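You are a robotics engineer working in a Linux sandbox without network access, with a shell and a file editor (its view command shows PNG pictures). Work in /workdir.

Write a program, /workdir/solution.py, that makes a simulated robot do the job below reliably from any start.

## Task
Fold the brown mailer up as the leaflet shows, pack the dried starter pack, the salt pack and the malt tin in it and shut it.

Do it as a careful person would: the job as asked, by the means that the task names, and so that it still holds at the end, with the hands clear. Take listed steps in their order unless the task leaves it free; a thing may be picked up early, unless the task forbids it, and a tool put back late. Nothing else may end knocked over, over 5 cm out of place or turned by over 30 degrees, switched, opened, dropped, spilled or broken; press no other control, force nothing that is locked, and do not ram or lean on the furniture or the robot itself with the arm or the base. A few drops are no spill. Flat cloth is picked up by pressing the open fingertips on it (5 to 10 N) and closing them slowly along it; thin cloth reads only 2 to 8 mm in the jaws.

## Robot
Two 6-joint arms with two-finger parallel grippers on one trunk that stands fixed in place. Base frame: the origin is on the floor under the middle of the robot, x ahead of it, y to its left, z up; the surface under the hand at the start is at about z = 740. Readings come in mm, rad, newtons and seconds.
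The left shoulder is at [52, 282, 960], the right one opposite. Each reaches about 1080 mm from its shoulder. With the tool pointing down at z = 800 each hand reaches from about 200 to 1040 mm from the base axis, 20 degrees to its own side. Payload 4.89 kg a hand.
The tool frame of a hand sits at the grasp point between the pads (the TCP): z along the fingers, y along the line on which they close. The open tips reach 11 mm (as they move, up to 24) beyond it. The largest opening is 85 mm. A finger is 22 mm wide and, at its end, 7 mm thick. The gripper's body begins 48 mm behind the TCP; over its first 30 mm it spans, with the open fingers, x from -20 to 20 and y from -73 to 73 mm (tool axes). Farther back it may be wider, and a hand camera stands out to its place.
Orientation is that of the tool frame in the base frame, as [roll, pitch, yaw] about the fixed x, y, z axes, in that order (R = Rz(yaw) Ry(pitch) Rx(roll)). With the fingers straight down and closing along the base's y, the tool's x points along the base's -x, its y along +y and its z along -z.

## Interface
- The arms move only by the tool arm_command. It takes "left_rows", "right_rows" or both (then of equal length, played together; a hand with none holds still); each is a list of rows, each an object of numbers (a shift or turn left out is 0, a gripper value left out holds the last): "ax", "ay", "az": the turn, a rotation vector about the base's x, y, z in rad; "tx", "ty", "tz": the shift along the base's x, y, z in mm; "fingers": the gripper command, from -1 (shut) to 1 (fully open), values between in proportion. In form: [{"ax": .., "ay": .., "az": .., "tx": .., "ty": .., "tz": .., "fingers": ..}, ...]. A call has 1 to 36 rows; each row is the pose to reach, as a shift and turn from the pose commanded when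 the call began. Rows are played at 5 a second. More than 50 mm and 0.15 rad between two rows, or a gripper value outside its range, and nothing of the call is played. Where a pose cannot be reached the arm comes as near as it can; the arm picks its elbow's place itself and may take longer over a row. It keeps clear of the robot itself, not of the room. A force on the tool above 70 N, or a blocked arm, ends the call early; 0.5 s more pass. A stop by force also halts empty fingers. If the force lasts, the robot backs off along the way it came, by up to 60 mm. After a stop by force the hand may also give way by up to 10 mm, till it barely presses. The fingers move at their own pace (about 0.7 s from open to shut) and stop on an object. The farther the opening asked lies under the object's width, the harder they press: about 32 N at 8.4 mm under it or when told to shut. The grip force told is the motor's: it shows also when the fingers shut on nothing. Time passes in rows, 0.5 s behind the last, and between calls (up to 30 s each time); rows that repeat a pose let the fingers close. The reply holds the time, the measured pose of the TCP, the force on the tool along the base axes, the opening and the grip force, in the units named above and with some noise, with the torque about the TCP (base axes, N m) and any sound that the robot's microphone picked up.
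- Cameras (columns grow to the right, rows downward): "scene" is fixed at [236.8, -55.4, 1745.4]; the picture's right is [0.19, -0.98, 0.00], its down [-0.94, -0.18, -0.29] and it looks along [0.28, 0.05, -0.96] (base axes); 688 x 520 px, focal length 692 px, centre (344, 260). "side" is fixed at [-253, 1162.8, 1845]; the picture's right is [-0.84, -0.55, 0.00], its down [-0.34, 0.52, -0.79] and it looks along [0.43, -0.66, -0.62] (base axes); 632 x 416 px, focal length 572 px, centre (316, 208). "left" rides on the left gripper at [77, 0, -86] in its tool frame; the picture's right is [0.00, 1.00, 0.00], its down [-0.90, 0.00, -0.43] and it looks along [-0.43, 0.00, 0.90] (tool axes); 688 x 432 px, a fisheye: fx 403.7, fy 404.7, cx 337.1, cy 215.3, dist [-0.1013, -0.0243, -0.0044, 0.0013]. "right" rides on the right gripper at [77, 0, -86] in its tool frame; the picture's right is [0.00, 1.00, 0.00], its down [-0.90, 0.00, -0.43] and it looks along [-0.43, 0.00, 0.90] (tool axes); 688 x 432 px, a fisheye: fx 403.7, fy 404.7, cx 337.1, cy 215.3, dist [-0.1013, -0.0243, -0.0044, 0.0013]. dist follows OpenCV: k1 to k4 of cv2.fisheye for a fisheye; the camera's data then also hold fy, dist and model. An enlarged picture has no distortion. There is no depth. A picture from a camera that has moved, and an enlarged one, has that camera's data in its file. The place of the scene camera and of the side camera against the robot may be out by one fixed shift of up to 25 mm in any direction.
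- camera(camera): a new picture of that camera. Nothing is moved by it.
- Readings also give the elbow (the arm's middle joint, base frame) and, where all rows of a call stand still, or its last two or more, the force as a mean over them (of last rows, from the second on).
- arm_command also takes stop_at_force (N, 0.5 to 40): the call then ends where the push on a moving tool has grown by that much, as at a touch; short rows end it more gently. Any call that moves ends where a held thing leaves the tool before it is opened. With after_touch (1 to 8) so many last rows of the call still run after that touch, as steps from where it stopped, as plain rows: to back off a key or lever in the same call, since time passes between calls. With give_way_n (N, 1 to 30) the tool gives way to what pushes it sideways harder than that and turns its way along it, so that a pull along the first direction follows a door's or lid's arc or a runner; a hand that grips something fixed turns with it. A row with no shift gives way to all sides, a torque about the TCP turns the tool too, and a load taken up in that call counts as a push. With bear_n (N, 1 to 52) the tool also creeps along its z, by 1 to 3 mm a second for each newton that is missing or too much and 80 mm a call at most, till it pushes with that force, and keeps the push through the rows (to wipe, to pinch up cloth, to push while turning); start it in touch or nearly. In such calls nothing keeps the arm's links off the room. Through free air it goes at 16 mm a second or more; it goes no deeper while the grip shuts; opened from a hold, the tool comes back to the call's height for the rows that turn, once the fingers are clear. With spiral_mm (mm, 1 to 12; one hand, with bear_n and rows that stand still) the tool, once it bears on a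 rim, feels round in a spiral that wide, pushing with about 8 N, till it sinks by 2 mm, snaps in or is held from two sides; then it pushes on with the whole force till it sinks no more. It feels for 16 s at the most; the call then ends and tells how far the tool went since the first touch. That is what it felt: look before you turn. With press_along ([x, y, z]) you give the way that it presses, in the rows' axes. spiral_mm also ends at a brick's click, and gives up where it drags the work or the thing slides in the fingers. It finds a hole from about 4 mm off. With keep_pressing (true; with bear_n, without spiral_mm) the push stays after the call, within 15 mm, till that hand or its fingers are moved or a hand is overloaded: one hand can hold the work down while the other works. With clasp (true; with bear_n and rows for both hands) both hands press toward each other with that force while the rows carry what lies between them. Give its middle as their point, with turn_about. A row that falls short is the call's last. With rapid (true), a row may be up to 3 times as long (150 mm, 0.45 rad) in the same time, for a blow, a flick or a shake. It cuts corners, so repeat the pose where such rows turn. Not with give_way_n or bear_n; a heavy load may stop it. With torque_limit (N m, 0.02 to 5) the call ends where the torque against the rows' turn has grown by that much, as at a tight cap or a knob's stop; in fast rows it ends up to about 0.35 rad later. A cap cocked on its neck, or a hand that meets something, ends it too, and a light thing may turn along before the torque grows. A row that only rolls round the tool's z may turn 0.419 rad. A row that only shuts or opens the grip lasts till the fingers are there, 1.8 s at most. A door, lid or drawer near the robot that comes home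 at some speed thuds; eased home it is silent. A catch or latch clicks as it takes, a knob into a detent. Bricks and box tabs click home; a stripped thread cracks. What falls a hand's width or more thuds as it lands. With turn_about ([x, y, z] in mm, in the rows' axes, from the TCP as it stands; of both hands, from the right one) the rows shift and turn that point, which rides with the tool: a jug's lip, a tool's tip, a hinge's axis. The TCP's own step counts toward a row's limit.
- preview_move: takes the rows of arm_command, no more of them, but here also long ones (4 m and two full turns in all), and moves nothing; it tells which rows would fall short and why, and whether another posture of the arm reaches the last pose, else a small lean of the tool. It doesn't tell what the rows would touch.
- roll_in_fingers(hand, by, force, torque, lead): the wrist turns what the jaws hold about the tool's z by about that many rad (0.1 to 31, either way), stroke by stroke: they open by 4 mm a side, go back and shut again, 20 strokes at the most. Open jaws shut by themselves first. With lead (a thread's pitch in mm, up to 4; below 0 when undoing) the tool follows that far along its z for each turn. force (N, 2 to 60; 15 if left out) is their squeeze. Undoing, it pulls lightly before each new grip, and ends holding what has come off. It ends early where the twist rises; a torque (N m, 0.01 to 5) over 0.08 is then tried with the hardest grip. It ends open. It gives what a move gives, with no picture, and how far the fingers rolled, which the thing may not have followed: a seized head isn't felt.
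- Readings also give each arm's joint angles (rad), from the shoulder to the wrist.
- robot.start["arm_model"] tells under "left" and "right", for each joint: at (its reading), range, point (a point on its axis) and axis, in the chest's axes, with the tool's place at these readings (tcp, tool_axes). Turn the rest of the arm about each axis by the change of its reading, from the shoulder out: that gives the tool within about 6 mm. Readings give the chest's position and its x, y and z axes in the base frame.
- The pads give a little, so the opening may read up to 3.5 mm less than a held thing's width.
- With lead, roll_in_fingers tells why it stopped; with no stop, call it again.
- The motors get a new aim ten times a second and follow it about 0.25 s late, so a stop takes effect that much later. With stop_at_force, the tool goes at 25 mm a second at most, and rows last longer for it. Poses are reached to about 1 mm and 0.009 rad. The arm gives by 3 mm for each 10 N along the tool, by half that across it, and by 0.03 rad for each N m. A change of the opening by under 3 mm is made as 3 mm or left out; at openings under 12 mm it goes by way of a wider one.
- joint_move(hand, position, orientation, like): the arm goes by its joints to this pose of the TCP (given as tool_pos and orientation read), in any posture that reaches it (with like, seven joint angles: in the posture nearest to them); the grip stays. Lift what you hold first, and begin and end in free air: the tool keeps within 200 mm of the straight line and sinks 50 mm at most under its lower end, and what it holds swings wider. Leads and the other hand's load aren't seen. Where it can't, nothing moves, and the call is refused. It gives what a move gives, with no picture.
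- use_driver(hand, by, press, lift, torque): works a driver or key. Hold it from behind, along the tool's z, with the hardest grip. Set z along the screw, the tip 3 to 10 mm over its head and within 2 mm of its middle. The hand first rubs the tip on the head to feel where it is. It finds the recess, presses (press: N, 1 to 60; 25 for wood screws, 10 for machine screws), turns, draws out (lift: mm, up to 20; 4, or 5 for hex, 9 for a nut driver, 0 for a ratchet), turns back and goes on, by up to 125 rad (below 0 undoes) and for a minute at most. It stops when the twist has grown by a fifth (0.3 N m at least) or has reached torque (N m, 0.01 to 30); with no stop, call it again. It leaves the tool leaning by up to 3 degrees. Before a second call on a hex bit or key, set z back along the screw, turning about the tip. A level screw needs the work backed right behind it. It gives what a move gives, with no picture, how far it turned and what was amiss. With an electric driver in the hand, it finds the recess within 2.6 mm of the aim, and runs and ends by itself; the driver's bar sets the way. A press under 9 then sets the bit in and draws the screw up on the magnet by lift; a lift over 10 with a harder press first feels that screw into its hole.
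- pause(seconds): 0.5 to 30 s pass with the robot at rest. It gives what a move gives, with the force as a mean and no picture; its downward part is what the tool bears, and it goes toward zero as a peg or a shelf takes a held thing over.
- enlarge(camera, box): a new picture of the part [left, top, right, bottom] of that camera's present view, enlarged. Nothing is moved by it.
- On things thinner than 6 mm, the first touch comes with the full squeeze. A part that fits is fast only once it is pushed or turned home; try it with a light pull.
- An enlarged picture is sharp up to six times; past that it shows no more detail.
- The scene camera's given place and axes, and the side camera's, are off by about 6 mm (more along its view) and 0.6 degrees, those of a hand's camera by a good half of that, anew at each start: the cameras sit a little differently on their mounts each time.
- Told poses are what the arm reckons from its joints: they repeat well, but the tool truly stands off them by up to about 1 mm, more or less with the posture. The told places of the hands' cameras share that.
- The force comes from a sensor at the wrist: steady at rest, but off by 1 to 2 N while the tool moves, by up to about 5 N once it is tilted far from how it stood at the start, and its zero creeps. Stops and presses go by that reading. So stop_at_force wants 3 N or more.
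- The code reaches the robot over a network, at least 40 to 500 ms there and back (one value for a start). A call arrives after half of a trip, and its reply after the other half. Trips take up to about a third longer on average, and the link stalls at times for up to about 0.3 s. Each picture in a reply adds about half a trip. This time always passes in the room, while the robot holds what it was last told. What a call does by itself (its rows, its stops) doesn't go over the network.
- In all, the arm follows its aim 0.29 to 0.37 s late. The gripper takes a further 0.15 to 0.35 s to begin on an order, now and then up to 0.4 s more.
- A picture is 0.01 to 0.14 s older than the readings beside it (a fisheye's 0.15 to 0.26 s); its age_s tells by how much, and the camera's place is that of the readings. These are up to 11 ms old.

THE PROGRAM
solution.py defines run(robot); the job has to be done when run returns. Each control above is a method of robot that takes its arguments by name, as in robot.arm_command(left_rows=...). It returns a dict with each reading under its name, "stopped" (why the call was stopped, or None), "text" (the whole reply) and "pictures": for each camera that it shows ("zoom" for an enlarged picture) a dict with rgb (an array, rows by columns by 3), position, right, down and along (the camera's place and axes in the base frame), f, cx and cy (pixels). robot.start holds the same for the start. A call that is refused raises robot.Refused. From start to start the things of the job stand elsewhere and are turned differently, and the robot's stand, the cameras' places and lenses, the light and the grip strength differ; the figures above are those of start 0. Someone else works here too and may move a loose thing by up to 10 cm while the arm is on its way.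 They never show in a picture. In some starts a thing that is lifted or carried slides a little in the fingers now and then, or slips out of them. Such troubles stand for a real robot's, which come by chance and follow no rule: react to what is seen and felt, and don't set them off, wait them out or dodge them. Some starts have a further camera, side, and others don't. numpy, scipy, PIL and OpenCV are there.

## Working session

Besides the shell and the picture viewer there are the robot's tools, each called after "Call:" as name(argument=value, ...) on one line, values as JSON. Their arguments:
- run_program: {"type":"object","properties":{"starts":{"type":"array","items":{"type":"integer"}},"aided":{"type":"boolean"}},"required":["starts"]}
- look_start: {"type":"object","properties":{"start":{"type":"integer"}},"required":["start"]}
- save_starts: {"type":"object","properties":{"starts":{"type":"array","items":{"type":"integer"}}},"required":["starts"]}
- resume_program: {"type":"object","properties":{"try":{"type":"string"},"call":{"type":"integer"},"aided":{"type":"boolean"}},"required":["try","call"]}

Start 0 reads:
time: 0.0
left_tool_pos: [691.2, 248.7, 996.2]
left_orientation: [3.141, 0.0, -3.141]
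left_force: [0.0, 0.0, 0.0]
left_ft_torque: [0.0, 0.0, 0.0]
left_gripper_width: 85.0
left_gripper_force: 0.0
left_joint angles: [0.059, 0.398, 0.0, 1.466, 1.864, 1.571, 0.059]
left_elbow: [224.0, 403.1, 1351.9]
right_tool_pos: [606.6, -305.8, 986.4]
right_orientation: [3.141, 0.003, -3.137]
right_force: [0.0, 0.0, 0.0]
right_ft_torque: [0.0, 0.0, 0.0]
right_gripper_width: 85.0
right_gripper_force: 0.0
right_joint angles: [-0.037, 0.187, 0.0, 1.775, 1.965, 1.571, -0.042]
right_elbow: [138.9, -415.9, 1377.9]
chest position: [0.0, -0.1, 959.8]
chest axes: [[1.0, 0.0004, 0.0], [-0.0004, 1.0, 0.0], [0.0, 0.0, 1.0]]
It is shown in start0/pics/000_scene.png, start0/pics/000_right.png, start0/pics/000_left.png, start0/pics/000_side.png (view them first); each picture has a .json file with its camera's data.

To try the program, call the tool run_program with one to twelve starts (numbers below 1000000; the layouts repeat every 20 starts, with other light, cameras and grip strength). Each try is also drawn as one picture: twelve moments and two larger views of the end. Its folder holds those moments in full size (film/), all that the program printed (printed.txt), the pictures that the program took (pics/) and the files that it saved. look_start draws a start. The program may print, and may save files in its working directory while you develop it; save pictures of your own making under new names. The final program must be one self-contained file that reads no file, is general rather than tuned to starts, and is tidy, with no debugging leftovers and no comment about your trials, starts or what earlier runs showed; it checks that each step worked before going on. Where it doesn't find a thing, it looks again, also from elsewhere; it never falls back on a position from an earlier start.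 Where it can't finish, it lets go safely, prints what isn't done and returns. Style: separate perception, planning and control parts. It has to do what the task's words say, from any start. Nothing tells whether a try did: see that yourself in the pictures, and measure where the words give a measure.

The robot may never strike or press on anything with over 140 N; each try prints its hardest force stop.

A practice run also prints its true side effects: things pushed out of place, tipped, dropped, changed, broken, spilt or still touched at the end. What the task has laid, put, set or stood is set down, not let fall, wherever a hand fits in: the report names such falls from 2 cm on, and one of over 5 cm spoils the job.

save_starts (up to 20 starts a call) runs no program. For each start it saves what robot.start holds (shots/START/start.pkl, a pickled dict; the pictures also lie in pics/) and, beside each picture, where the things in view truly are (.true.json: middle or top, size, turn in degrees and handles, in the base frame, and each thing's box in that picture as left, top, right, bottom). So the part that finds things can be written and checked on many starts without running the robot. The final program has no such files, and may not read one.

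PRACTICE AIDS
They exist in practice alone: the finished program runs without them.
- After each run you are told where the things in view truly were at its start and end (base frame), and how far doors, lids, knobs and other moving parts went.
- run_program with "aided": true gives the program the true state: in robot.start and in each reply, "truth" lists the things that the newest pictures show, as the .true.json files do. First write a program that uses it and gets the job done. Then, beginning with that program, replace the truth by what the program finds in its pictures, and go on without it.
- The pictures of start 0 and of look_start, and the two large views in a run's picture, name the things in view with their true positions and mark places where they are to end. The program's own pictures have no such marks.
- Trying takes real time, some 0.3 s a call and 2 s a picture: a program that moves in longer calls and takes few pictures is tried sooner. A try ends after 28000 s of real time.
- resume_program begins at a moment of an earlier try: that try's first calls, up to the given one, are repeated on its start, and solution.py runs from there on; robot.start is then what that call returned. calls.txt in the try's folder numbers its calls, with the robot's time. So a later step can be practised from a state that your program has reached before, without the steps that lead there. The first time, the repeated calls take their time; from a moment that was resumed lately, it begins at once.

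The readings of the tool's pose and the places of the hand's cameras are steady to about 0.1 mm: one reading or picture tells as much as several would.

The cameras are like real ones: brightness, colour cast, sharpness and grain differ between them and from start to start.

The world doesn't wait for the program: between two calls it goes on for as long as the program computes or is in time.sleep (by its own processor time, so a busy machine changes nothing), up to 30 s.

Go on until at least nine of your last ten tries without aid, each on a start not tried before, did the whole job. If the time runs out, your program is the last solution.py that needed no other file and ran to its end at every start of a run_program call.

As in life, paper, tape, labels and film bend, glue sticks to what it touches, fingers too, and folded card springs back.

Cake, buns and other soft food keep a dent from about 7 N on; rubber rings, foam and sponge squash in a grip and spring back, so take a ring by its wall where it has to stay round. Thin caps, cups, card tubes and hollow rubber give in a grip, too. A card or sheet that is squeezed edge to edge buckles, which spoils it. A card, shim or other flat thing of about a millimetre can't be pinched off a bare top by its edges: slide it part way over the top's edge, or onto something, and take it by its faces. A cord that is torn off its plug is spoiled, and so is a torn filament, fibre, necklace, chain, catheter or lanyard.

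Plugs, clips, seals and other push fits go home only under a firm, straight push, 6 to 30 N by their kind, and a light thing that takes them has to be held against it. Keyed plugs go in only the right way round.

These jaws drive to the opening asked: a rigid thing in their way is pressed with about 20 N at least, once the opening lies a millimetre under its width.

```bash
cd /workdir; ls -laR . | head -60; nproc; free -g; python3 -V; pip list 2>/dev/null | head -80
```

```text
.:
total 16
drwxr-xr-x  4 agent agent 4096 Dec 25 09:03 .
drwxr-xr-x 22 root  root  4096 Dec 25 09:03 ..
drwxr-xr-x  2 agent agent 4096 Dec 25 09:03 pics
drwxr-xr-x  3 agent agent 4096 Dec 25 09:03 start0

./pics:
total 8
drwxr-xr-x 2 agent agent 4096 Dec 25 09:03 .
drwxr-xr-x 4 agent agent 4096 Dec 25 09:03 ..

./start0:
total 12
drwxr-xr-x 3 agent agent 4096 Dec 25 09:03 .
drwxr-xr-x 4 agent agent 4096 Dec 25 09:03 ..
drwxr-xr-x 2 agent agent 4096 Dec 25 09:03 pics

./start0/pics:
total 1616
drwxr-xr-x 2 agent agent   4096 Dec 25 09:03 .
drwxr-xr-x 3 agent agent   4096 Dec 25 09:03 ..
-rw-r--r-- 1 agent agent    272 Jan  1  1970 000_left.json
-rw-r--r-- 1 agent agent 398500 Jan  1  1970 000_left.png
-rw-r--r-- 1 agent agent    272 Jan  1  1970 000_right.json
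-rw-r--r-- 1 agent agent 365336 Jan  1  1970 000_right.png
-rw-r--r-- 1 agent agent    196 Jan  1  1970 000_scene.json
-rw-r--r-- 1 agent agent 466929 Jan  1  1970 000_scene.png
-rw-r--r-- 1 agent agent    196 Jan  1  1970 000_side.json
-rw-r--r-- 1 agent agent 389923 Jan  1  1970 000_side.png
2
               total        used        free      shared  buff/cache   available
Mem:               3           0           3           0           0           3
Swap:              0           0           0
Python 3.13.15
```

View /workdir/start0/pics/000_scene.png

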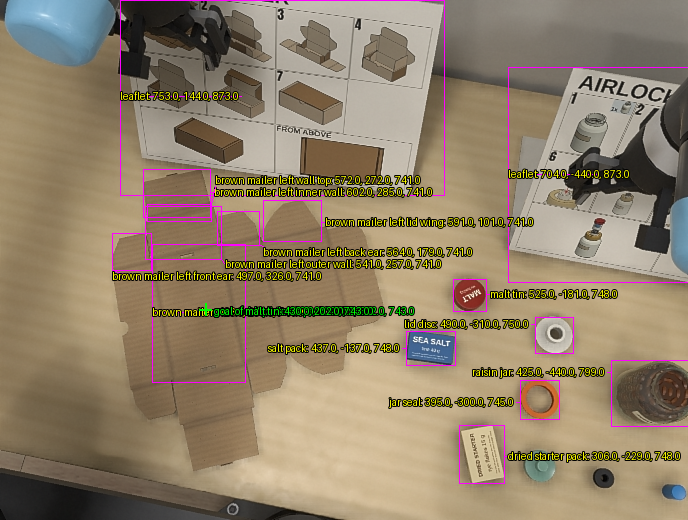

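View /workdir/start0/pics/000_right.png

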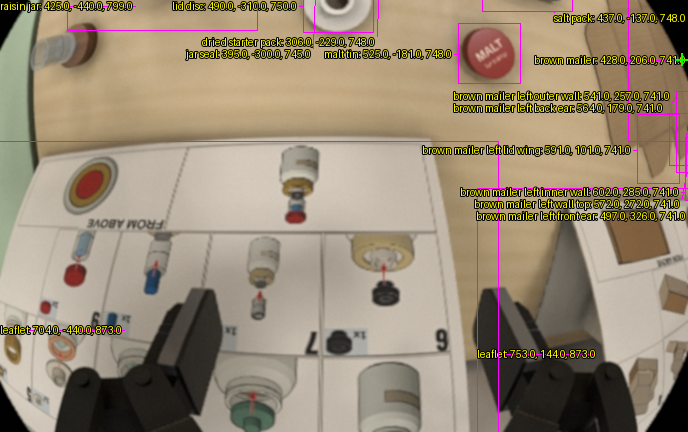

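View /workdir/start0/pics/000_left.png

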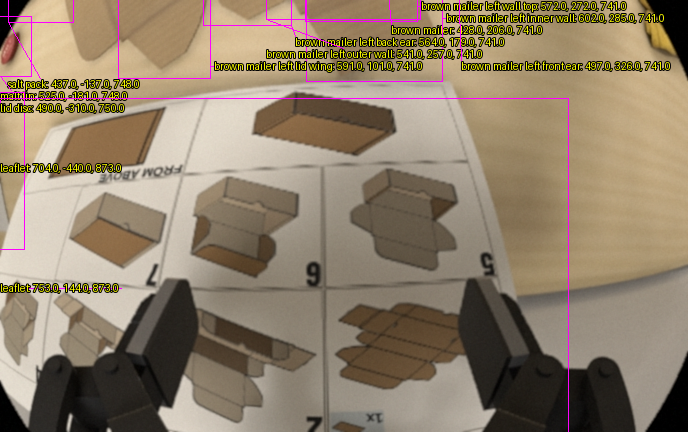

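View /workdir/start0/pics/000_side.png

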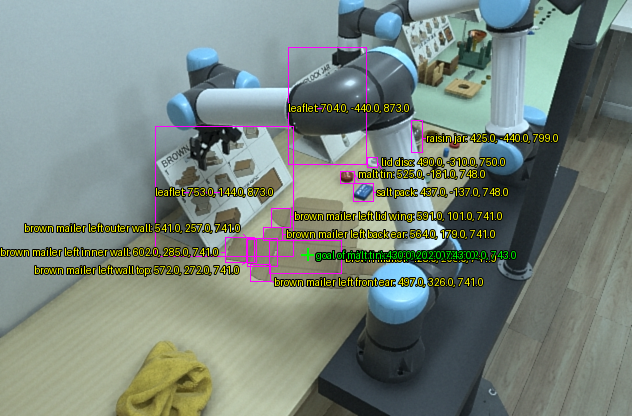

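Call:
save_starts(starts=[0,1,2,3,4,5,6,7,8,9,10,11,12,13,14,15,16,17,18,19])

```text
shots/0: start.pkl, pics/000_scene.true.json, pics/000_right.true.json, pics/000_left.true.json, pics/000_side.true.json
shots/1: start.pkl, pics/000_scene.true.json, pics/000_right.true.json, pics/000_left.true.json, pics/000_side.true.json
shots/2: start.pkl, pics/000_scene.true.json, pics/000_right.true.json, pics/000_left.true.json, pics/000_side.true.json
shots/3: start.pkl, pics/000_scene.true.json, pics/000_right.true.json, pics/000_left.true.json, pics/000_side.true.json
shots/4: start.pkl, pics/000_scene.true.json, pics/000_right.true.json, pics/000_left.true.json, pics/000_side.true.json
shots/5: start.pkl, pics/000_scene.true.json, pics/000_right.true.json, pics/000_left.true.json, pics/000_side.true.json
shots/6: start.pkl, pics/000_scene.true.json, pics/000_right.true.json, pics/000_left.true.json, pics/000_side.true.json
shots/7: start.pkl, pics/000_scene.true.json, pics/000_right.true.json, pics/000_left.true.json, pics/000_side.true.json
shots/8: start.pkl, pics/000_scene.true.json, pics/000_right.true.json, pics/000_left.true.json, pics/000_side.true.json
shots/9: start.pkl, pics/000_scene.true.json, pics/000_right.true.json, pics/000_left.true.json, pics/000_side.true.json
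shots/10: start.pkl, pics/000_scene.true.json, pics/000_right.true.json, pics/000_left.true.json, pics/000_side.true.json
shots/11: start.pkl, pics/000_scene.true.json, pics/000_right.true.json, pics/000_left.true.json, pics/000_side.true.json
shots/12: start.pkl, pics/000_scene.true.json, pics/000_right.true.json, pics/000_left.true.json, pics/000_side.true.json
shots/13: start.pkl, pics/000_scene.true.json, pics/000_right.true.json, pics/000_left.true.json, pics/000_side.true.json
shots/14: start.pkl, pics/000_scene.true.json, pics/000_right.true.json, pics/000_left.true.json, pics/000_side.true.json
shots/15: start.pkl, pics/000_scene.true.json, pics/000_right.true.json, pics/000_left.true.json, pics/000_side.true.json
shots/16: start.pkl, pics/000_scene.true.json, pics/000_right.true.json, pics/000_left.true.json, pics/000_side.true.json
shots/17: start.pkl, pics/000_scene.true.json, pics/000_right.true.json, pics/000_left.true.json, pics/000_side.true.json
shots/18: start.pkl, pics/000_scene.true.json, pics/000_right.true.json, pics/000_left.true.json, pics/000_side.true.json
shots/19: start.pkl, pics/000_scene.true.json, pics/000_right.true.json, pics/000_left.true.json, pics/000_side.true.json
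```

```bash
cd /workdir; cat start0/pics/*.json; python3 -c "
import numpy, scipy, cv2, PIL; print(numpy.__version__, scipy.__version__, cv2.__version__, PIL.__version__)"; python3 -m pip list 2>/dev/null; python3 -c "import matplotlib; print(matplotlib.__version__)"; python3 -c "import mujoco"
```

```text
{"position": [614.1, 249.3, 1082.5], "right": [-0.001, 1.0, -0.0012], "down": [0.9021, 0.0015, 0.4315], "along": [0.4315, -0.0007, -0.9021], "f": 403.7, "cx": 337.1, "cy": 215.3, "fy": 404.7, "dist": [-0.1013, -0.0243, -0.0044, 0.0013], "model": "fisheye", "age_s": 0.171}{"position": [530.2, -306.1, 1072.5], "right": [-0.0058, 1.0, -0.0006], "down": [0.9005, 0.0055, 0.4347], "along": [0.4347, 0.002, -0.9006], "f": 403.7, "cx": 337.1, "cy": 215.3, "fy": 404.7, "dist": [-0.1013, -0.0243, -0.0044, 0.0013], "model": "fisheye", "age_s": 0.224}{"position": [236.8, -55.4, 1745.4], "right": [0.1863, -0.9825, 0.0], "down": [-0.9416, -0.1785, -0.2857], "along": [0.2807, 0.0532, -0.9583], "f": 691.6, "cx": 344.0, "cy": 260.0, "age_s": 0.045}{"position": [-253.0, 1162.8, 1845.0], "right": [-0.8355, -0.5495, 0.0], "down": [-0.34, 0.517, -0.7856], "along": [0.4317, -0.6564, -0.6188], "f": 571.5, "cx": 316.0, "cy": 208.0, "age_s": 0.034}2.3.5 1.16.1 4.12.0 12.3.0Traceback (most recent call last):
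  File "<string>", line 1, in <module>
    import matplotlib; print(matplotlib.__version__)
    ^^^^^^^^^^^^^^^^^
ModuleNotFoundError: No module named 'matplotlib'
```

```bash
cd /workdir; python3 -c "import mujoco; print(mujoco.__version__)"; ls shots/0 shots/0/pics; python3 -c "
import json
d=json.load(open('shots/0/pics/000_scene.true.json'))
print(type(d))
for t in (d if isinstance(d,list) else d.items()): print(t)
"
```

```text
3.10.0
shots/0:
pics
start.pkl

shots/0/pics:
000_left.json
000_left.png
000_left.true.json
000_right.json
000_right.png
000_right.true.json
000_scene.json
000_scene.png
000_scene.true.json
000_side.json
000_side.png
000_side.true.json
<class 'dict'>
('time_s', 0.0)
('things', [{'name': 'brown mailer', 'centre': [428.0, 206.0, 741.0], 'size': [186.0, 103.0, 3.0], 'yaw': -155.0, 'tilt': 0, 'foot_top_z': [740.0, 743.0], 'box': [152, 244, 245, 382]}, {'name': 'dried starter pack', 'centre': [306.0, -229.0, 748.0], 'size': [70.0, 45.0, 17.0], 'yaw': 21.0, 'tilt': 0, 'foot_top_z': [740.0, 757.0], 'box': [459, 425, 504, 483]}, {'name': 'brown mailer inside', 'top': [430.0, 202.0, 743.0], 'size': [142.0, 76.0], 'yaw': -155.0}, {'name': 'salt pack', 'centre': [437.0, -137.0, 748.0], 'size': [65.0, 40.0, 17.0], 'yaw': -87.0, 'tilt': 0, 'foot_top_z': [740.0, 757.0], 'box': [406, 331, 455, 365]}, {'name': 'malt tin', 'centre': [525.0, -181.0, 748.0], 'size': [46.0, 46.0, 17.0], 'yaw': 129.0, 'tilt': 0, 'foot_top_z': [740.0, 757.0], 'box': [453, 279, 486, 311]}, {'name': 'leaflet', 'centre': [753.0, 144.0, 873.0], 'size': [420.0, 193.0, 265.0], 'yaw': -88.0, 'tilt': 0, 'foot_top_z': [740.0, 1005.0], 'box': [120, 0, 444, 195]}, {'name': 'leaflet', 'centre': [704.0, -440.0, 873.0], 'size': [420.0, 193.0, 265.0], 'yaw': -90.0, 'tilt': 0, 'foot_top_z': [740.0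, 1005.0], 'box': [508, 67, 688, 282]}, {'name': 'lid disc', 'centre': [490.0, -310.0, 750.0], 'size': [54.0, 54.0, 21.0], 'yaw': -90.0, 'tilt': 0, 'foot_top_z': [740.0, 761.0], 'box': [535, 317, 573, 353]}, {'name': 'brown mailer left inner wall', 'centre': [602.0, 285.0, 741.0], 'handles': [[622.0, 295.0, 741.0]], 'moves': 'turns', 'axis': [0.42, -0.91, 0.0], 'pivot': [575.0, 273.0, 741.0], 'now': -0.0, 'shut_open': [90.0, 0.0], 'box': [143, 169, 210, 217]}, {'name': 'brown mailer left wall top', 'centre': [572.0, 272.0, 741.0], 'moves': 'turns', 'axis': [0.42, -0.91, 0.0], 'pivot': [569.0, 270.0, 741.0], 'now': -0.0, 'shut_open': [90.0, 0.0], 'box': [147, 204, 211, 221]}, {'name': 'brown mailer left back ear', 'centre': [564.0, 179.0, 741.0], 'handles': [[578.0, 190.0, 741.0]], 'moves': 'turns', 'axis': [0.42, -0.91, 0.0], 'pivot': [544.0, 168.0, 741.0], 'now': 0.0, 'shut_open': [90.0, 0.0], 'box': [217, 211, 259, 245]}, {'name': 'brown mailer left outer wall', 'centre': [541.0, 257.0, 741.0], 'moves': 'turns', 'axis': [0.42, -0.91, 0.0], 'pivot': [513.0, 245.0, 741.0], 'now': -0.0, 'shut_open': [90.0, 0.0], 'box': [145, 206, 221, 259]}, {'name': 'raisin jar', 'centre': [425.0, -440.0, 799.0], 'size': [80.0, 80.0, 118.0], 'yaw': -90.0, 'tilt': 0, 'foot_top_z': [740.0, 858.0], 'box': [611, 360, 688, 426]}, {'name': 'brown mailer left lid wing', 'centre': [591.0, 101.0, 741.0], 'handles': [[614.0, 101.0, 741.0]], 'moves': 'turns', 'axis': [0.42, -0.91, 0.0], 'pivot': [570.0, 94.0, 741.0], 'now': 0.0, 'shut_open': [90.0, 0.0], 'box': [263, 200, 321, 241]}, {'name': 'jar seal', 'centre': [395.0, -300.0, 745.0], 'size': [54.0, 54.0, 10.0], 'yaw': -90.0, 'tilt': 0, 'foot_top_z': [740.0, 749.0], 'box': [520, 380, 559, 419]}, {'name': 'brown mailer left front ear', 'centre':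 [497.0, 326.0, 741.0], 'handles': [[514.0, 330.0, 741.0]], 'moves': 'turns', 'axis': [0.42, -0.91, 0.0], 'pivot': [476.0, 319.0, 741.0], 'now': -0.0, 'shut_open': [90.0, 0.0], 'box': [112, 233, 151, 270]}])
```

```bash
cd /workdir; python3 -c "
import pickle
d=pickle.load(open('shots/0/start.pkl','rb'))
for k,v in d.items():
    if k=='pictures':
        for c,p in v.items(): print(c,{a:(b if a!='rgb' else b.shape) for a,b in p.items()})
    else: print(k,':',v)
"
```

```text
stopped : None
text : time: 0.0
left_tool_pos: [691.2, 248.7, 996.2]
left_orientation: [3.141, 0.0, -3.141]
left_force: [0.0, 0.0, 0.0]
left_ft_torque: [0.0, 0.0, 0.0]
left_gripper_width: 85.0
left_gripper_force: 0.0
left_joint angles: [0.059, 0.398, 0.0, 1.466, 1.864, 1.571, 0.059]
left_elbow: [224.0, 403.1, 1351.9]
right_tool_pos: [606.6, -305.8, 986.4]
right_orientation: [3.141, 0.003, -3.137]
right_force: [0.0, 0.0, 0.0]
right_ft_torque: [0.0, 0.0, 0.0]
right_gripper_width: 85.0
right_gripper_force: 0.0
right_joint angles: [-0.037, 0.187, 0.0, 1.775, 1.965, 1.571, -0.042]
right_elbow: [138.9, -415.9, 1377.9]
chest position: [0.0, -0.1, 959.8]
chest axes: [[1.0, 0.0004, 0.0], [-0.0004, 1.0, 0.0], [0.0, 0.0, 1.0]]
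time : 0.0
left_tool_pos : [691.2, 248.7, 996.2]
left_orientation : [3.141, 0.0, -3.141]
left_force : [0.0, 0.0, 0.0]
left_ft_torque : [0.0, 0.0, 0.0]
left_gripper_width : 85.0
left_gripper_force : 0.0
left_joint angles : [0.059, 0.398, 0.0, 1.466, 1.864, 1.571, 0.059]
left_elbow : [224.0, 403.1, 1351.9]
right_tool_pos : [606.6, -305.8, 986.4]
right_orientation : [3.141, 0.003, -3.137]
right_force : [0.0, 0.0, 0.0]
right_ft_torque : [0.0, 0.0, 0.0]
right_gripper_width : 85.0
right_gripper_force : 0.0
right_joint angles : [-0.037, 0.187, 0.0, 1.775, 1.965, 1.571, -0.042]
right_elbow : [138.9, -415.9, 1377.9]
chest position : [0.0, -0.1, 959.8]
chest axes : [[1.0, 0.0004, 0.0], [-0.0004, 1.0, 0.0], [0.0, 0.0, 1.0]]
scene {'position': array([ 236.8,  -55.4, 1745.4]), 'right': array([ 0.1863, -0.9825,  0.    ]), 'down': array([-0.9416, -0.1785, -0.2857]), 'along': array([ 0.2807,  0.0532, -0.9583]), 'f': 691.6, 'cx': 344.0, 'cy': 260.0, 'age_s': 0.045, 'rgb': (520, 688, 3)}
right {'position': array([ 530.2, -306.1, 1072.5]), 'right': array([-5.8e-03,  1.0e+00, -6.0e-04]), 'down': array([0.9005, 0.0055, 0.4347]), 'along': array([ 0.4347,  0.002 , -0.9006]), 'f': 403.7, 'cx': 337.1, 'cy': 215.3, 'fy': 404.7, 'dist': array([-0.1013, -0.0243, -0.0044,  0.0013]), 'model': 'fisheye', 'age_s': 0.224, 'rgb': (432, 688, 3)}
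left {'position': array([ 614.1,  249.3, 1082.5]), 'right': array([-0.001 ,  1.    , -0.0012]), 'down': array([0.9021, 0.0015, 0.4315]), 'along': array([ 4.315e-01, -7.000e-04, -9.021e-01]), 'f': 403.7, 'cx': 337.1, 'cy': 215.3, 'fy': 404.7, 'dist': array([-0.1013, -0.0243, -0.0044,  0.0013]), 'model': 'fisheye', 'age_s': 0.171, 'rgb': (432, 688, 3)}
side {'position': array([-253. , 1162.8, 1845. ]), 'right': array([-0.8355, -0.5495,  0.    ]), 'down': array([-0.34  ,  0.517 , -0.7856]), 'along': array([ 0.4317, -0.6564, -0.6188]), 'f': 571.5, 'cx': 316.0, 'cy': 208.0, 'age_s': 0.034, 'rgb': (416, 632, 3)}
arm_model : {'left': {'at': [0.05864, 0.39881, 0.0, 1.46573, 1.86454, 1.56992, 0.05882], 'range': [[-2.96706, 2.96706], [-1.65806, 1.95477], [0.0, 0.0], [0.03491, 2.86234], [-1.15192, 4.76475], [-2.96706, 2.96706], [-3.05433, 3.05433]], 'point': [[60.0, 420.0, 0.0], [51.9, 282.2, 0.0], [51.9, 282.2, 0.0], [224.3, 403.3, 391.7], [598.9, 381.4, 278.2], [591.5, 254.6, 278.2], [691.3, 248.7, 178.2]], 'axis': [[0.0, 0.0, -1.0], [0.0585, 0.9983, 0.0], [0.0, 0.0, 0.0], [0.0585, 0.9983, 0.0], [-0.0585, -0.9983, 0.0], [0.9983, -0.0585, 0.0001], [0.0, 0.0008, 1.0]], 'slides': [False, False, False, False, False, False, False], 'tcp': [691.3, 248.5, 36.2], 'tool_axes': [[-1.0, -0.0002, 0.0], [-0.0002, 1.0, -0.0008], [0.0, -0.0008, -1.0]]}, 'right': {'at': [-0.03683, 0.18623, 0.0, 1.77587, 1.96542, 1.57097, -0.04171], 'range': [[-2.96706, 2.96706], [-1.65806, 1.95477], [0.0, 0.0], [0.03491, 2.86234], [-1.15192, 4.76475], [-2.96706, 2.96706], [-3.05433, 3.05433]], 'point': [[60.0, -420.0, 0.0], [65.1, -282.1, 0.0], [65.1, -282.1, 0.0], [138.9, -415.9, 417.6], [501.0, -429.3, 268.2], [505.7, -302.4, 268.2], [606.0, -306.1, 168.5]], 'axis': [[0.0, 0.0, 1.0], [0.0369, 0.9993, 0.0], [0.0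, 0.0, 0.0], [0.0369, 0.9993, 0.0], [-0.0369, -0.9993, 0.0], [-0.9993, 0.0369, -0.0033], [0.0033, -0.0003, -1.0]], 'slides': [False, False, False, False, False, False, False], 'tcp': [606.5, -306.1, 26.4], 'tool_axes': [[-1.0, -0.0048, -0.0033], [-0.0048, 1.0, -0.0004], [0.0033, -0.0003, -1.0]]}}
```

```bash
cd /workdir; mkdir -p view; cat > sheet.py <<'E'
import sys,cv2,numpy as np
def sheet(files,out,cols=3,scale=1.0,labels=None):
    ims=[cv2.imread(f) if isinstance(f,str) else f for f in files]
    ims=[cv2.resize(i,None,fx=scale,fy=scale,interpolation=cv2.INTER_AREA if scale<1 else cv2.INTER_CUBIC) for i in ims]
    h=max(i.shape[0] for i in ims); w=max(i.shape[1] for i in ims)
    rows=(len(ims)+cols-1)//cols
    S=np.zeros((rows*h,cols*w,3),np.uint8)
    for k,i in enumerate(ims):
        r,c=divmod(k,cols); S[r*h:r*h+i.shape[0],c*w:c*w+i.shape[1]]=i
        l=labels[k] if labels else (files[k].split('/')[-1][:-4] if isinstance(files[k],str) else str(k))
        cv2.putText(S,l,(c*w+4,r*h+16),0,0.55,(0,0,0),3);cv2.putText(S,l,(c*w+4,r*h+16),0,0.55,(0,255,255),1)
    cv2.imwrite(out,S)
if __name__=='__main__':
    sheet(sys.argv[4:],sys.argv[1],int(sys.argv[2]),float(sys.argv[3]))
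E
python3 -c "
from sheet import sheet
sheet([f'shots/{i}/pics/000_scene.png' for i in range(10)][:9],'view/a.png',3,0.9,[str(i) for i in range(9)])
sheet([f'shots/{i}/pics/000_scene.png' for i in range(9,20)],'view/b.png',4,0.72,[str(i) for i in range(9,20)])
"
python3 -c "
import json,glob
for i in range(20):
    seen={}
    for f in glob.glob(f'shots/{i}/pics/*.true.json'):
        for t in json.load(open(f))['things']:
            seen[t['name']+(str(t['centre']) if t['name']=='leaflet' else '')]=t
    print(i)
    for n,t in sorted(seen.items()):
        if 'size' in t and ('mailer' in n or 'pack' in n or 'tin' in n or 'leaflet' in n): print('   ',t['name'],t.get('centre',t.get('top')),t['size'],t['yaw'])
    print('    others',[n for n,t in seen.items() if not ('mailer' in n or 'pack' in n or 'tin' in n or 'leaflet' in n)])
"
```

```text
0
    brown mailer [428.0, 206.0, 741.0] [186.0, 103.0, 3.0] -155.0
    brown mailer inside [430.0, 202.0, 743.0] [142.0, 76.0] -155.0
    dried starter pack [306.0, -229.0, 748.0] [70.0, 45.0, 17.0] 21.0
    leaflet [704.0, -440.0, 873.0] [420.0, 193.0, 265.0] -90.0
    leaflet [753.0, 144.0, 873.0] [420.0, 193.0, 265.0] -88.0
    malt tin [525.0, -181.0, 748.0] [46.0, 46.0, 17.0] 129.0
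    salt pack [437.0, -137.0, 748.0] [65.0, 40.0, 17.0] -87.0
    others ['lid disc', 'raisin jar', 'jar seal']
1
    brown mailer [558.0, 76.0, 741.0] [186.0, 103.0, 3.0] 34.0
    brown mailer inside [556.0, 80.0, 743.0] [142.0, 76.0] 34.0
    dried starter pack [604.0, -110.0, 748.0] [70.0, 45.0, 17.0] 169.0
    leaflet [804.0, -540.0, 873.0] [420.0, 193.0, 265.0] -90.0
    malt tin [591.0, -244.0, 748.0] [46.0, 46.0, 17.0] 177.0
    salt pack [504.0, -219.0, 748.0] [65.0, 40.0, 17.0] -39.0
    others ['lid disc', 'raisin jar', 'jar seal']
2
    brown mailer [294.0, 229.0, 741.0] [186.0, 103.0, 3.0] -82.0
    brown mailer inside [298.0, 230.0, 743.0] [142.0, 76.0] -82.0
    dried starter pack [270.0, -150.0, 748.0] [70.0, 45.0, 17.0] 84.0
    leaflet [704.0, -390.0, 873.0] [420.0, 193.0, 265.0] -90.0
    leaflet [766.0, 174.0, 873.0] [420.0, 193.0, 265.0] -91.0
    malt tin [402.0, -20.0, 748.0] [46.0, 46.0, 17.0] 114.0
    salt pack [517.0, 30.0, 748.0] [65.0, 40.0, 17.0] -13.0
    others ['lid disc', 'jar seal', 'raisin jar']
3
    brown mailer [460.0, 281.0, 741.0] [186.0, 103.0, 3.0] 1.0
    brown mailer inside [460.0, 285.0, 743.0] [142.0, 76.0] 1.0
    dried starter pack [476.0, -79.0, 748.0] [70.0, 45.0, 17.0] 37.0
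    leaflet [854.0, 206.0, 873.0] [420.0, 193.0, 265.0] -87.0
    malt tin [509.0, -169.0, 748.0] [46.0, 46.0, 17.0] 22.0
    salt pack [432.0, 39.0, 748.0] [65.0, 40.0, 17.0] -177.0
    others ['lid disc', 'jar seal', 'stoneware weight']
4
    brown mailer [382.0, 115.0, 741.0] [186.0, 103.0, 3.0] -25.0
    brown mailer inside [384.0, 119.0, 743.0] [142.0, 76.0] -25.0
    dried starter pack [330.0, -101.0, 748.0] [70.0, 45.0, 17.0] 0.0
    leaflet [754.0, -440.0, 873.0] [420.0, 193.0, 265.0] -90.0
    leaflet [797.0, 129.0, 873.0] [420.0, 193.0, 265.0] -93.0
    malt tin [594.0, -118.0, 748.0] [46.0, 46.0, 17.0] -118.0
    salt pack [487.0, -98.0, 748.0] [65.0, 40.0, 17.0] 31.0
    others ['lid disc', 'raisin jar', 'jar seal']
5
    brown mailer [415.0, 243.0, 741.0] [186.0, 103.0, 3.0] -15.0
    brown mailer inside [416.0, 247.0, 743.0] [142.0, 76.0] -15.0
    dried starter pack [334.0, -53.0, 748.0] [70.0, 45.0, 17.0] 18.0
    malt tin [300.0, 48.0, 748.0] [46.0, 46.0, 17.0] 123.0
    salt pack [523.0, -31.0, 748.0] [65.0, 40.0, 17.0] 23.0
    others ['lid disc']
6
    brown mailer [461.0, 383.0, 741.0] [186.0, 103.0, 3.0] -62.0
    brown mailer inside [465.0, 385.0, 743.0] [142.0, 76.0] -62.0
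    dried starter pack [340.0, 76.0, 748.0] [70.0, 45.0, 17.0] 114.0
    malt tin [607.0, -55.0, 748.0] [46.0, 46.0, 17.0] -163.0
    salt pack [504.0, -16.0, 748.0] [65.0, 40.0, 17.0] 157.0
    others ['lid disc', 'jar seal']
7
    brown mailer [346.0, 205.0, 741.0] [186.0, 103.0, 3.0] -56.0
    brown mailer inside [350.0, 207.0, 743.0] [142.0, 76.0] -56.0
    dried starter pack [537.0, -163.0, 748.0] [70.0, 45.0, 17.0] 2.0
    leaflet [704.0, -440.0, 873.0] [420.0, 193.0, 265.0] -90.0
    leaflet [737.0, 30.0, 873.0] [420.0, 193.0, 265.0] -96.0
    malt tin [446.0, -111.0, 748.0] [46.0, 46.0, 17.0] 141.0
    salt pack [309.0, -123.0, 748.0] [65.0, 40.0, 17.0] -22.0
    others ['lid disc', 'raisin jar', 'jar seal']
8
    brown mailer [497.0, 162.0, 741.0] [186.0, 103.0, 3.0] 115.0
    brown mailer inside [493.0, 161.0, 743.0] [142.0, 76.0] 115.0
    dried starter pack [432.0, -210.0, 748.0] [70.0, 45.0, 17.0] -78.0
    leaflet [907.0, 69.0, 873.0] [420.0, 193.0, 265.0] -94.0
    malt tin [585.0, -120.0, 748.0] [46.0, 46.0, 17.0] 95.0
    salt pack [678.0, -174.0, 748.0] [65.0, 40.0, 17.0] -174.0
    others ['jar seal', 'lid disc', 'stoneware weight', 'raisin jar']
9
    brown mailer [447.0, 167.0, 741.0] [186.0, 103.0, 3.0] -5.0
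    brown mailer inside [448.0, 171.0, 743.0] [142.0, 76.0] -5.0
    dried starter pack [365.0, -16.0, 748.0] [70.0, 45.0, 17.0] -142.0
    leaflet [797.0, 151.0, 873.0] [420.0, 193.0, 265.0] -84.0
    malt tin [457.0, -138.0, 748.0] [46.0, 46.0, 17.0] -106.0
    salt pack [590.0, -28.0, 748.0] [65.0, 40.0, 17.0] 178.0
    others ['lid disc', 'jar seal']
10
    brown mailer [363.0, 209.0, 741.0] [186.0, 103.0, 3.0] -85.0
    brown mailer inside [367.0, 210.0, 743.0] [142.0, 76.0] -85.0
    dried starter pack [502.0, -206.0, 748.0] [70.0, 45.0, 17.0] 98.0
    leaflet [704.0, -490.0, 873.0] [420.0, 193.0, 265.0] -90.0
    leaflet [724.0, 26.0, 873.0] [420.0, 193.0, 265.0] -97.0
    malt tin [298.0, -125.0, 748.0] [46.0, 46.0, 17.0] 75.0
    salt pack [321.0, -210.0, 748.0] [65.0, 40.0, 17.0] 114.0
    others ['lid disc']
11
    brown mailer [442.0, 252.0, 741.0] [186.0, 103.0, 3.0] -27.0
    brown mailer inside [444.0, 256.0, 743.0] [142.0, 76.0] -27.0
    dried starter pack [569.0, -131.0, 748.0] [70.0, 45.0, 17.0] -146.0
    malt tin [484.0, -43.0, 748.0] [46.0, 46.0, 17.0] -100.0
    salt pack [349.0, -48.0, 748.0] [65.0, 40.0, 17.0] -32.0
    others ['jar seal', 'lid disc']
12
    brown mailer [439.0, 241.0, 741.0] [186.0, 103.0, 3.0] -108.0
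    brown mailer inside [443.0, 240.0, 743.0] [142.0, 76.0] -108.0
    dried starter pack [321.0, -150.0, 748.0] [70.0, 45.0, 17.0] -120.0
    leaflet [803.0, 163.0, 873.0] [420.0, 193.0, 265.0] -94.0
    malt tin [488.0, -95.0, 748.0] [46.0, 46.0, 17.0] 145.0
    salt pack [378.0, -28.0, 748.0] [65.0, 40.0, 17.0] -34.0
    others ['lid disc', 'jar seal', 'raisin jar', 'stoneware weight']
13
    brown mailer [427.0, 122.0, 741.0] [186.0, 103.0, 3.0] 11.0
    brown mailer inside [426.0, 126.0, 743.0] [142.0, 76.0] 11.0
    dried starter pack [274.0, -76.0, 748.0] [70.0, 45.0, 17.0] -179.0
    leaflet [704.0, -390.0, 873.0] [420.0, 193.0, 265.0] -90.0
    malt tin [503.0, -47.0, 748.0] [46.0, 46.0, 17.0] -96.0
    salt pack [440.0, -134.0, 748.0] [65.0, 40.0, 17.0] 10.0
    others ['lid disc', 'raisin jar', 'jar seal']
14
    brown mailer [492.0, 61.0, 741.0] [186.0, 103.0, 3.0] -103.0
    brown mailer inside [496.0, 60.0, 743.0] [142.0, 76.0] -103.0
    dried starter pack [350.0, -181.0, 748.0] [70.0, 45.0, 17.0] -8.0
    leaflet [858.0, 91.0, 873.0] [420.0, 193.0, 265.0] -90.0
    malt tin [685.0, -149.0, 748.0] [46.0, 46.0, 17.0] -5.0
    salt pack [361.0, -266.0, 748.0] [65.0, 40.0, 17.0] 61.0
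    others ['lid disc', 'jar seal', 'raisin jar', 'stoneware weight']
15
    brown mailer [438.0, 126.0, 741.0] [186.0, 103.0, 3.0] -105.0
    brown mailer inside [442.0, 125.0, 743.0] [142.0, 76.0] -105.0
    dried starter pack [510.0, -119.0, 748.0] [70.0, 45.0, 17.0] 171.0
    leaflet [804.0, -490.0, 873.0] [420.0, 193.0, 265.0] -90.0
    malt tin [382.0, -257.0, 748.0] [46.0, 46.0, 17.0] 127.0
    salt pack [635.0, -127.0, 748.0] [65.0, 40.0, 17.0] 94.0
    others ['lid disc', 'raisin jar', 'jar seal', 'stoneware weight', 'bored bung']
16
    brown mailer [468.0, 216.0, 741.0] [186.0, 103.0, 3.0] 32.0
    brown mailer inside [466.0, 220.0, 743.0] [142.0, 76.0] 32.0
    dried starter pack [516.0, -213.0, 748.0] [70.0, 45.0, 17.0] -66.0
    leaflet [804.0, 62.0, 873.0] [420.0, 193.0, 265.0] -90.0
    malt tin [625.0, 36.0, 748.0] [46.0, 46.0, 17.0] 170.0
    salt pack [412.0, 3.0, 748.0] [65.0, 40.0, 17.0] -110.0
    others ['lid disc', 'jar seal']
17
    brown mailer [352.0, 225.0, 741.0] [186.0, 103.0, 3.0] -91.0
    brown mailer inside [356.0, 225.0, 743.0] [142.0, 76.0] -91.0
    dried starter pack [280.0, -66.0, 748.0] [70.0, 45.0, 17.0] -133.0
    leaflet [704.0, -340.0, 873.0] [420.0, 193.0, 265.0] -90.0
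    leaflet [756.0, 227.0, 873.0] [420.0, 193.0, 265.0] -91.0
    malt tin [516.0, -57.0, 748.0] [46.0, 46.0, 17.0] 0.0
    salt pack [403.0, -46.0, 748.0] [65.0, 40.0, 17.0] -62.0
    others ['lid disc']
18
    brown mailer [449.0, 197.0, 741.0] [186.0, 103.0, 3.0] 132.0
    brown mailer inside [446.0, 195.0, 743.0] [142.0, 76.0] 132.0
    dried starter pack [245.0, -171.0, 748.0] [70.0, 45.0, 17.0] 161.0
    leaflet [744.0, 222.0, 873.0] [420.0, 193.0, 265.0] -88.0
    malt tin [502.0, -42.0, 748.0] [46.0, 46.0, 17.0] 90.0
    salt pack [328.0, -99.0, 748.0] [65.0, 40.0, 17.0] -178.0
    others ['lid disc', 'jar seal']
19
    brown mailer [297.0, 175.0, 741.0] [186.0, 103.0, 3.0] -90.0
    brown mailer inside [301.0, 175.0, 743.0] [142.0, 76.0] -90.0
    dried starter pack [323.0, -164.0, 748.0] [70.0, 45.0, 17.0] 4.0
    leaflet [704.0, -390.0, 873.0] [420.0, 193.0, 265.0] -90.0
    leaflet [743.0, 99.0, 873.0] [420.0, 193.0, 265.0] -96.0
    malt tin [515.0, -9.0, 748.0] [46.0, 46.0, 17.0] 152.0
    salt pack [487.0, -151.0, 748.0] [65.0, 40.0, 17.0] -68.0
    others ['lid disc', 'jar seal', 'raisin jar', 'stoneware weight', 'bored bung']
```

View /workdir/view/a.png

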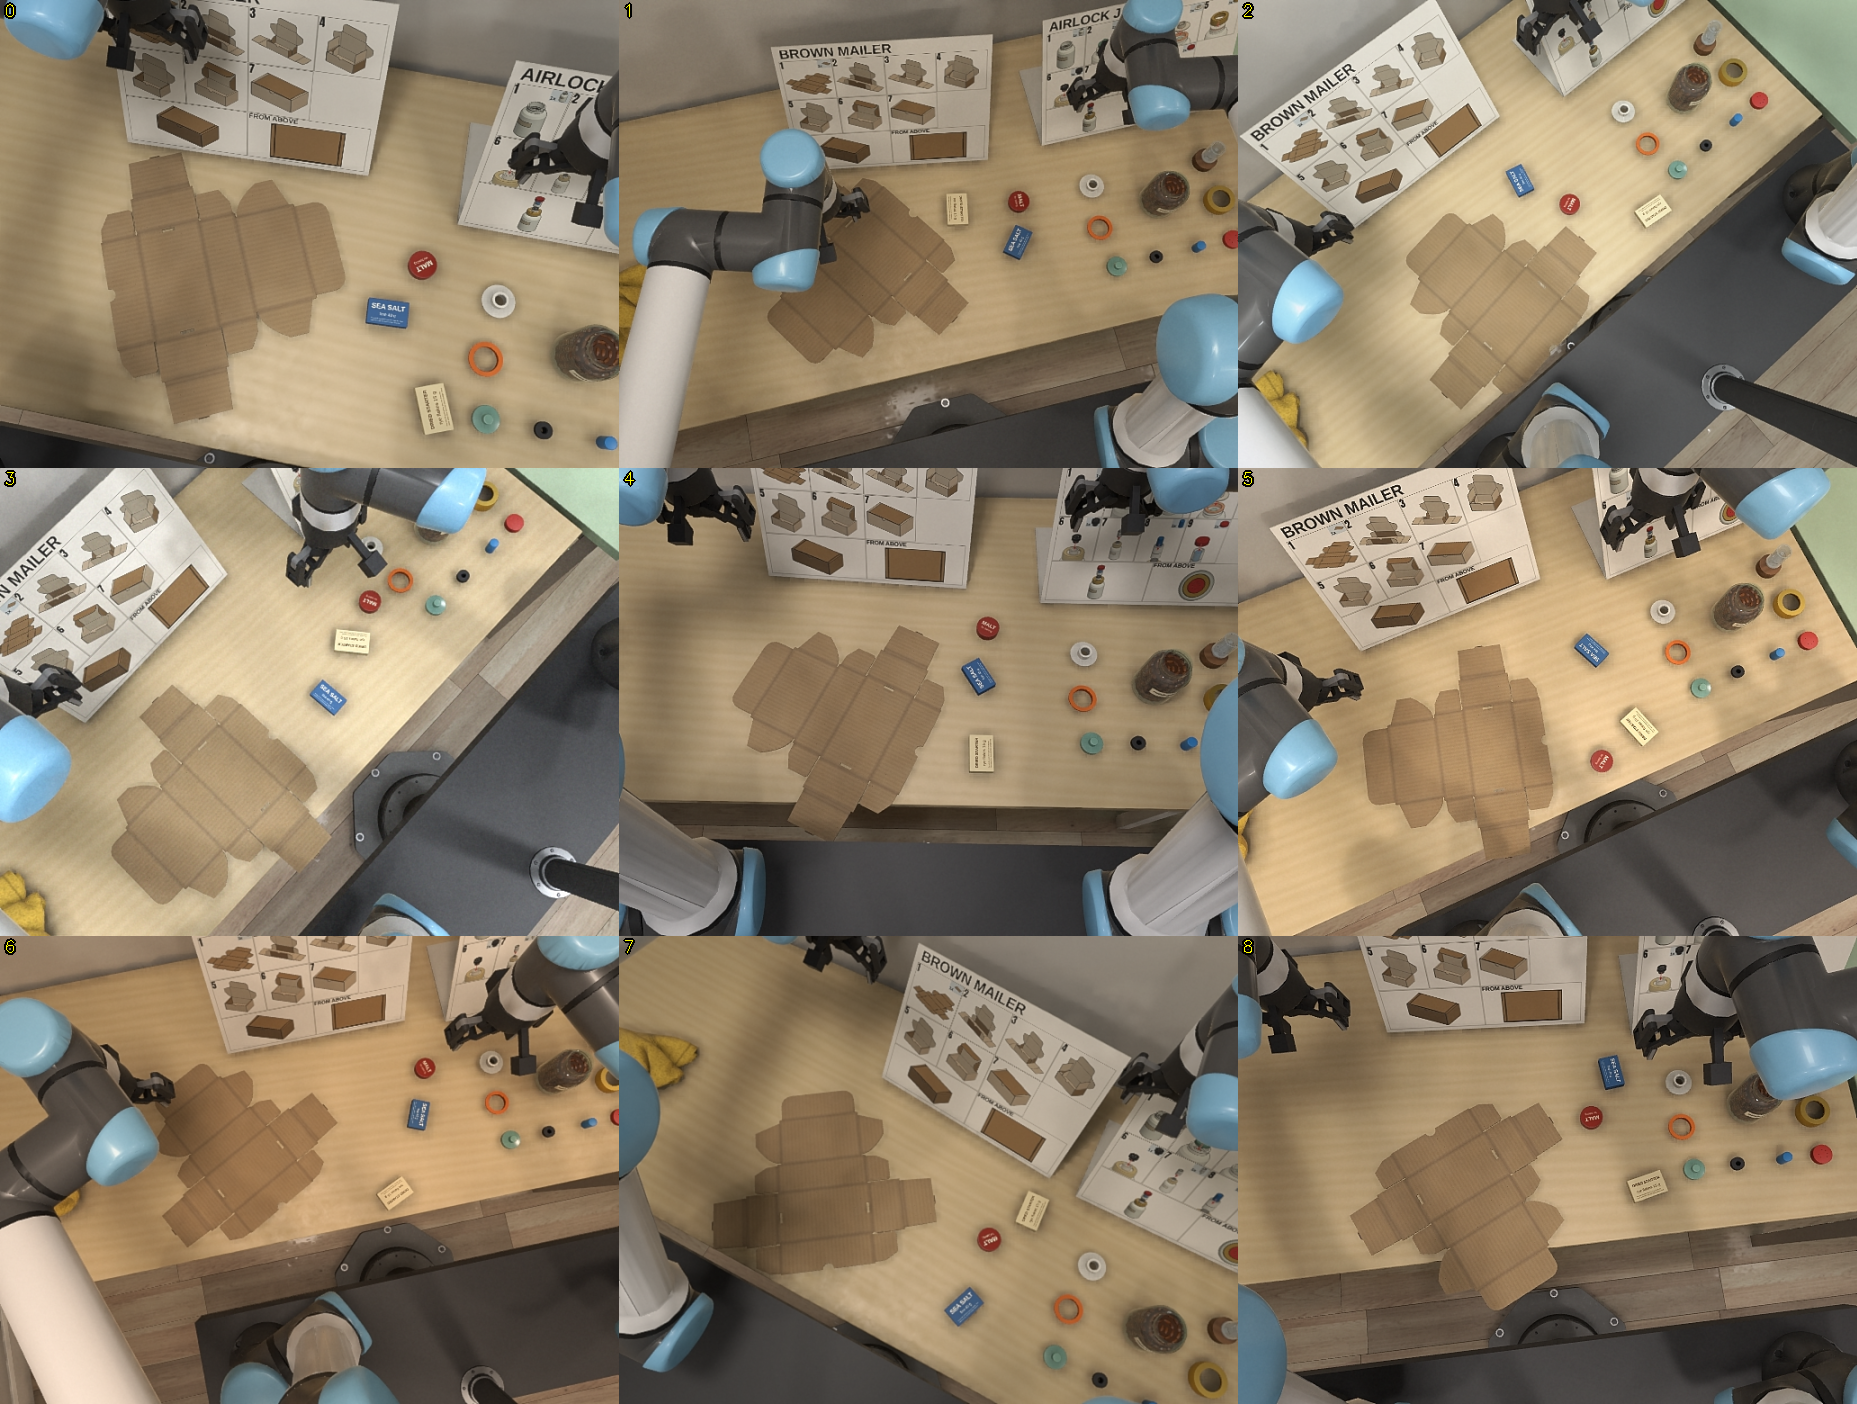

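View /workdir/view/b.png

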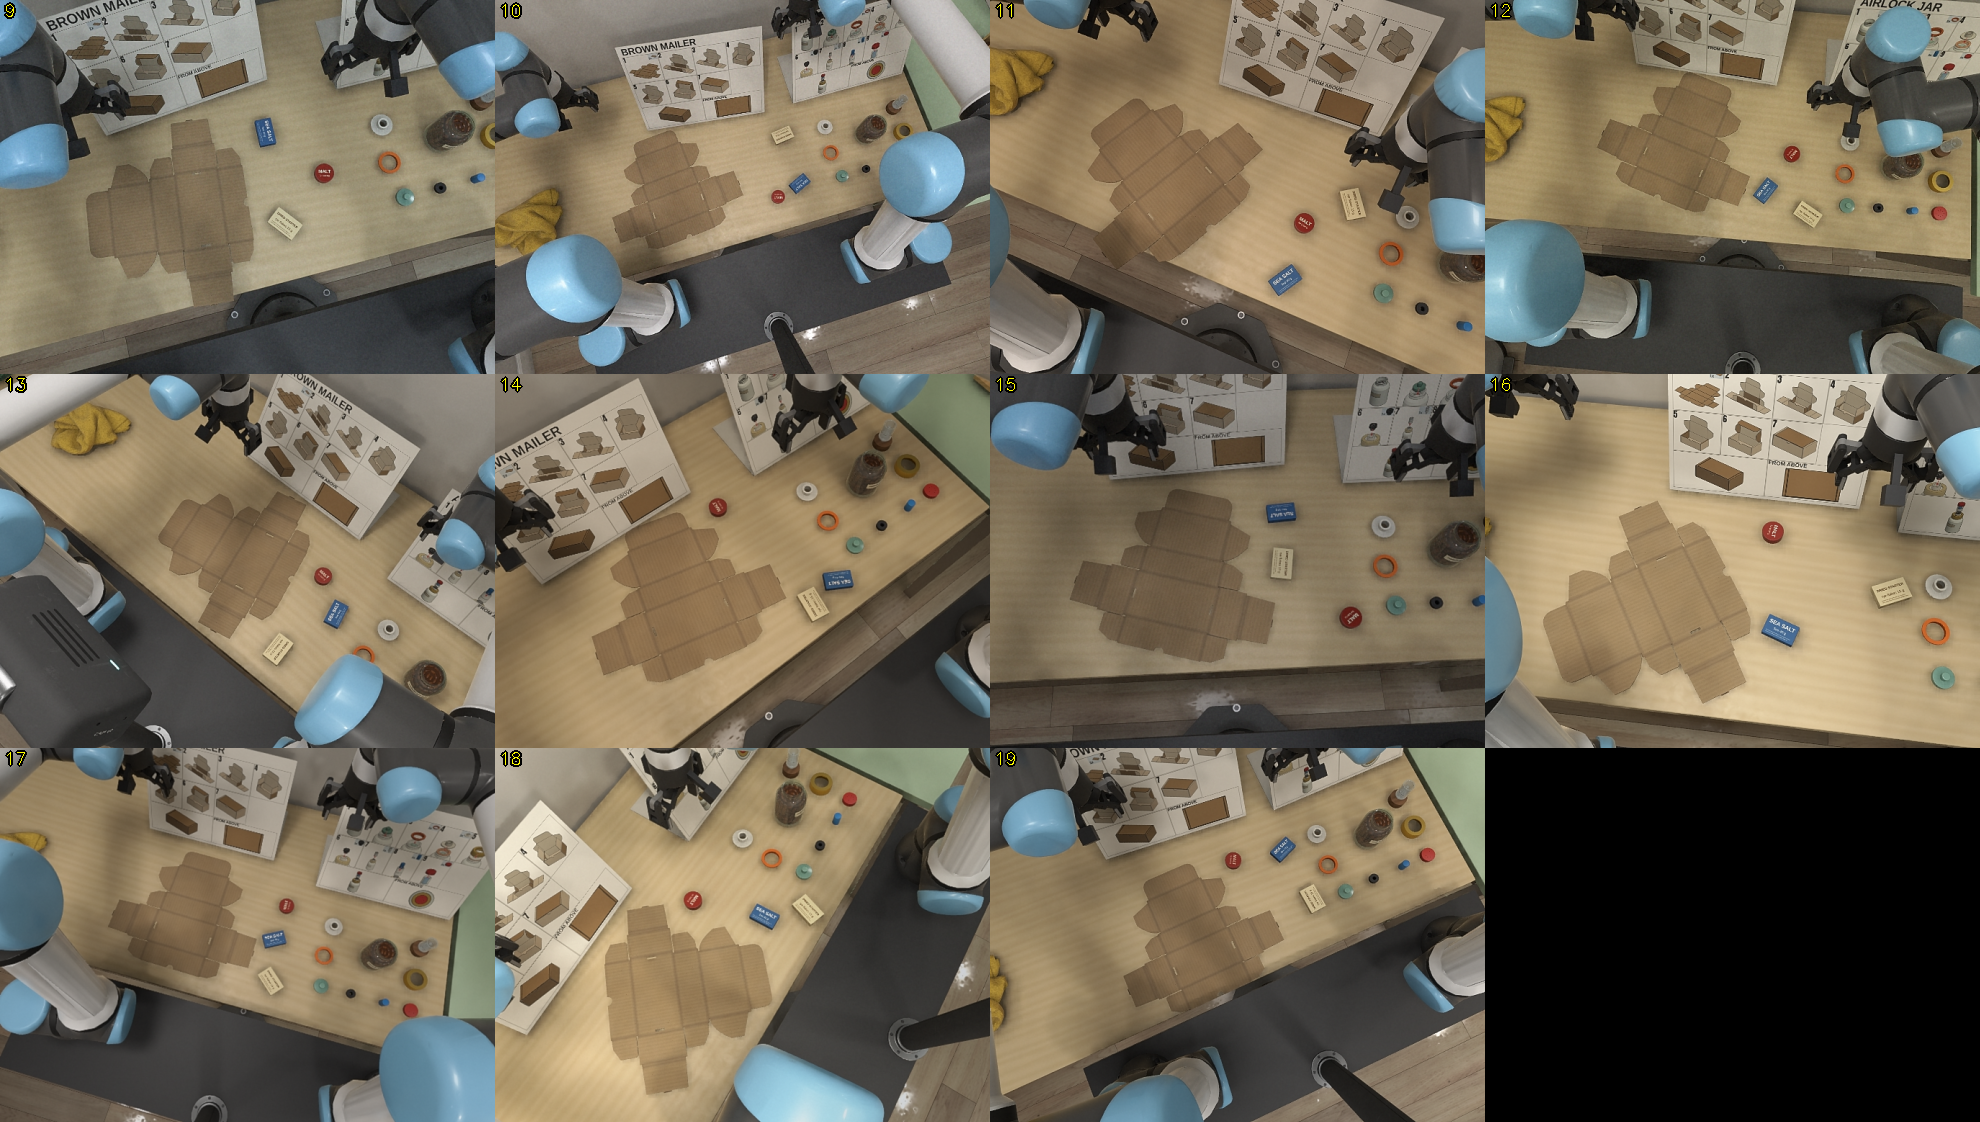

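```bash
cd /workdir; cat > solution.py <<'E'
import numpy as np, json
def run(robot):
    s=robot.start
    print([t['name'] for t in s.get('truth',[])] if isinstance(s.get('truth'),list) else s.get('truth'))
    for box in ([165,35,425,200],[170,60,260,115],[235,55,325,110],[290,50,380,105],[330,45,420,105],[175,100,265,155],[230,100,320,155],[280,95,370,150],[190,140,300,195],[300,130,420,190]):
        r=robot.enlarge(camera='scene',box=box)
        print(r['text']); print(r['pictures']['zoom']['rgb'].shape)
    rows=[dict(tx=-10*i,ty=20*i,tz=5*i) for i in range(1,16)]
    r=robot.arm_command(left_rows=rows)
    print(r['text']); print(r.keys()); print(r['pictures'].keys())
    r=robot.camera(camera='scene')
    print(json.dumps(r.get('truth'),indent=0)[:6000])
    for box in ([150,170,410,420],[150,180,280,300],[270,180,400,300],[150,290,280,410],[270,290,400,410]):
        r=robot.enlarge(camera='scene',box=box)
E
```

```text
(no output)
```

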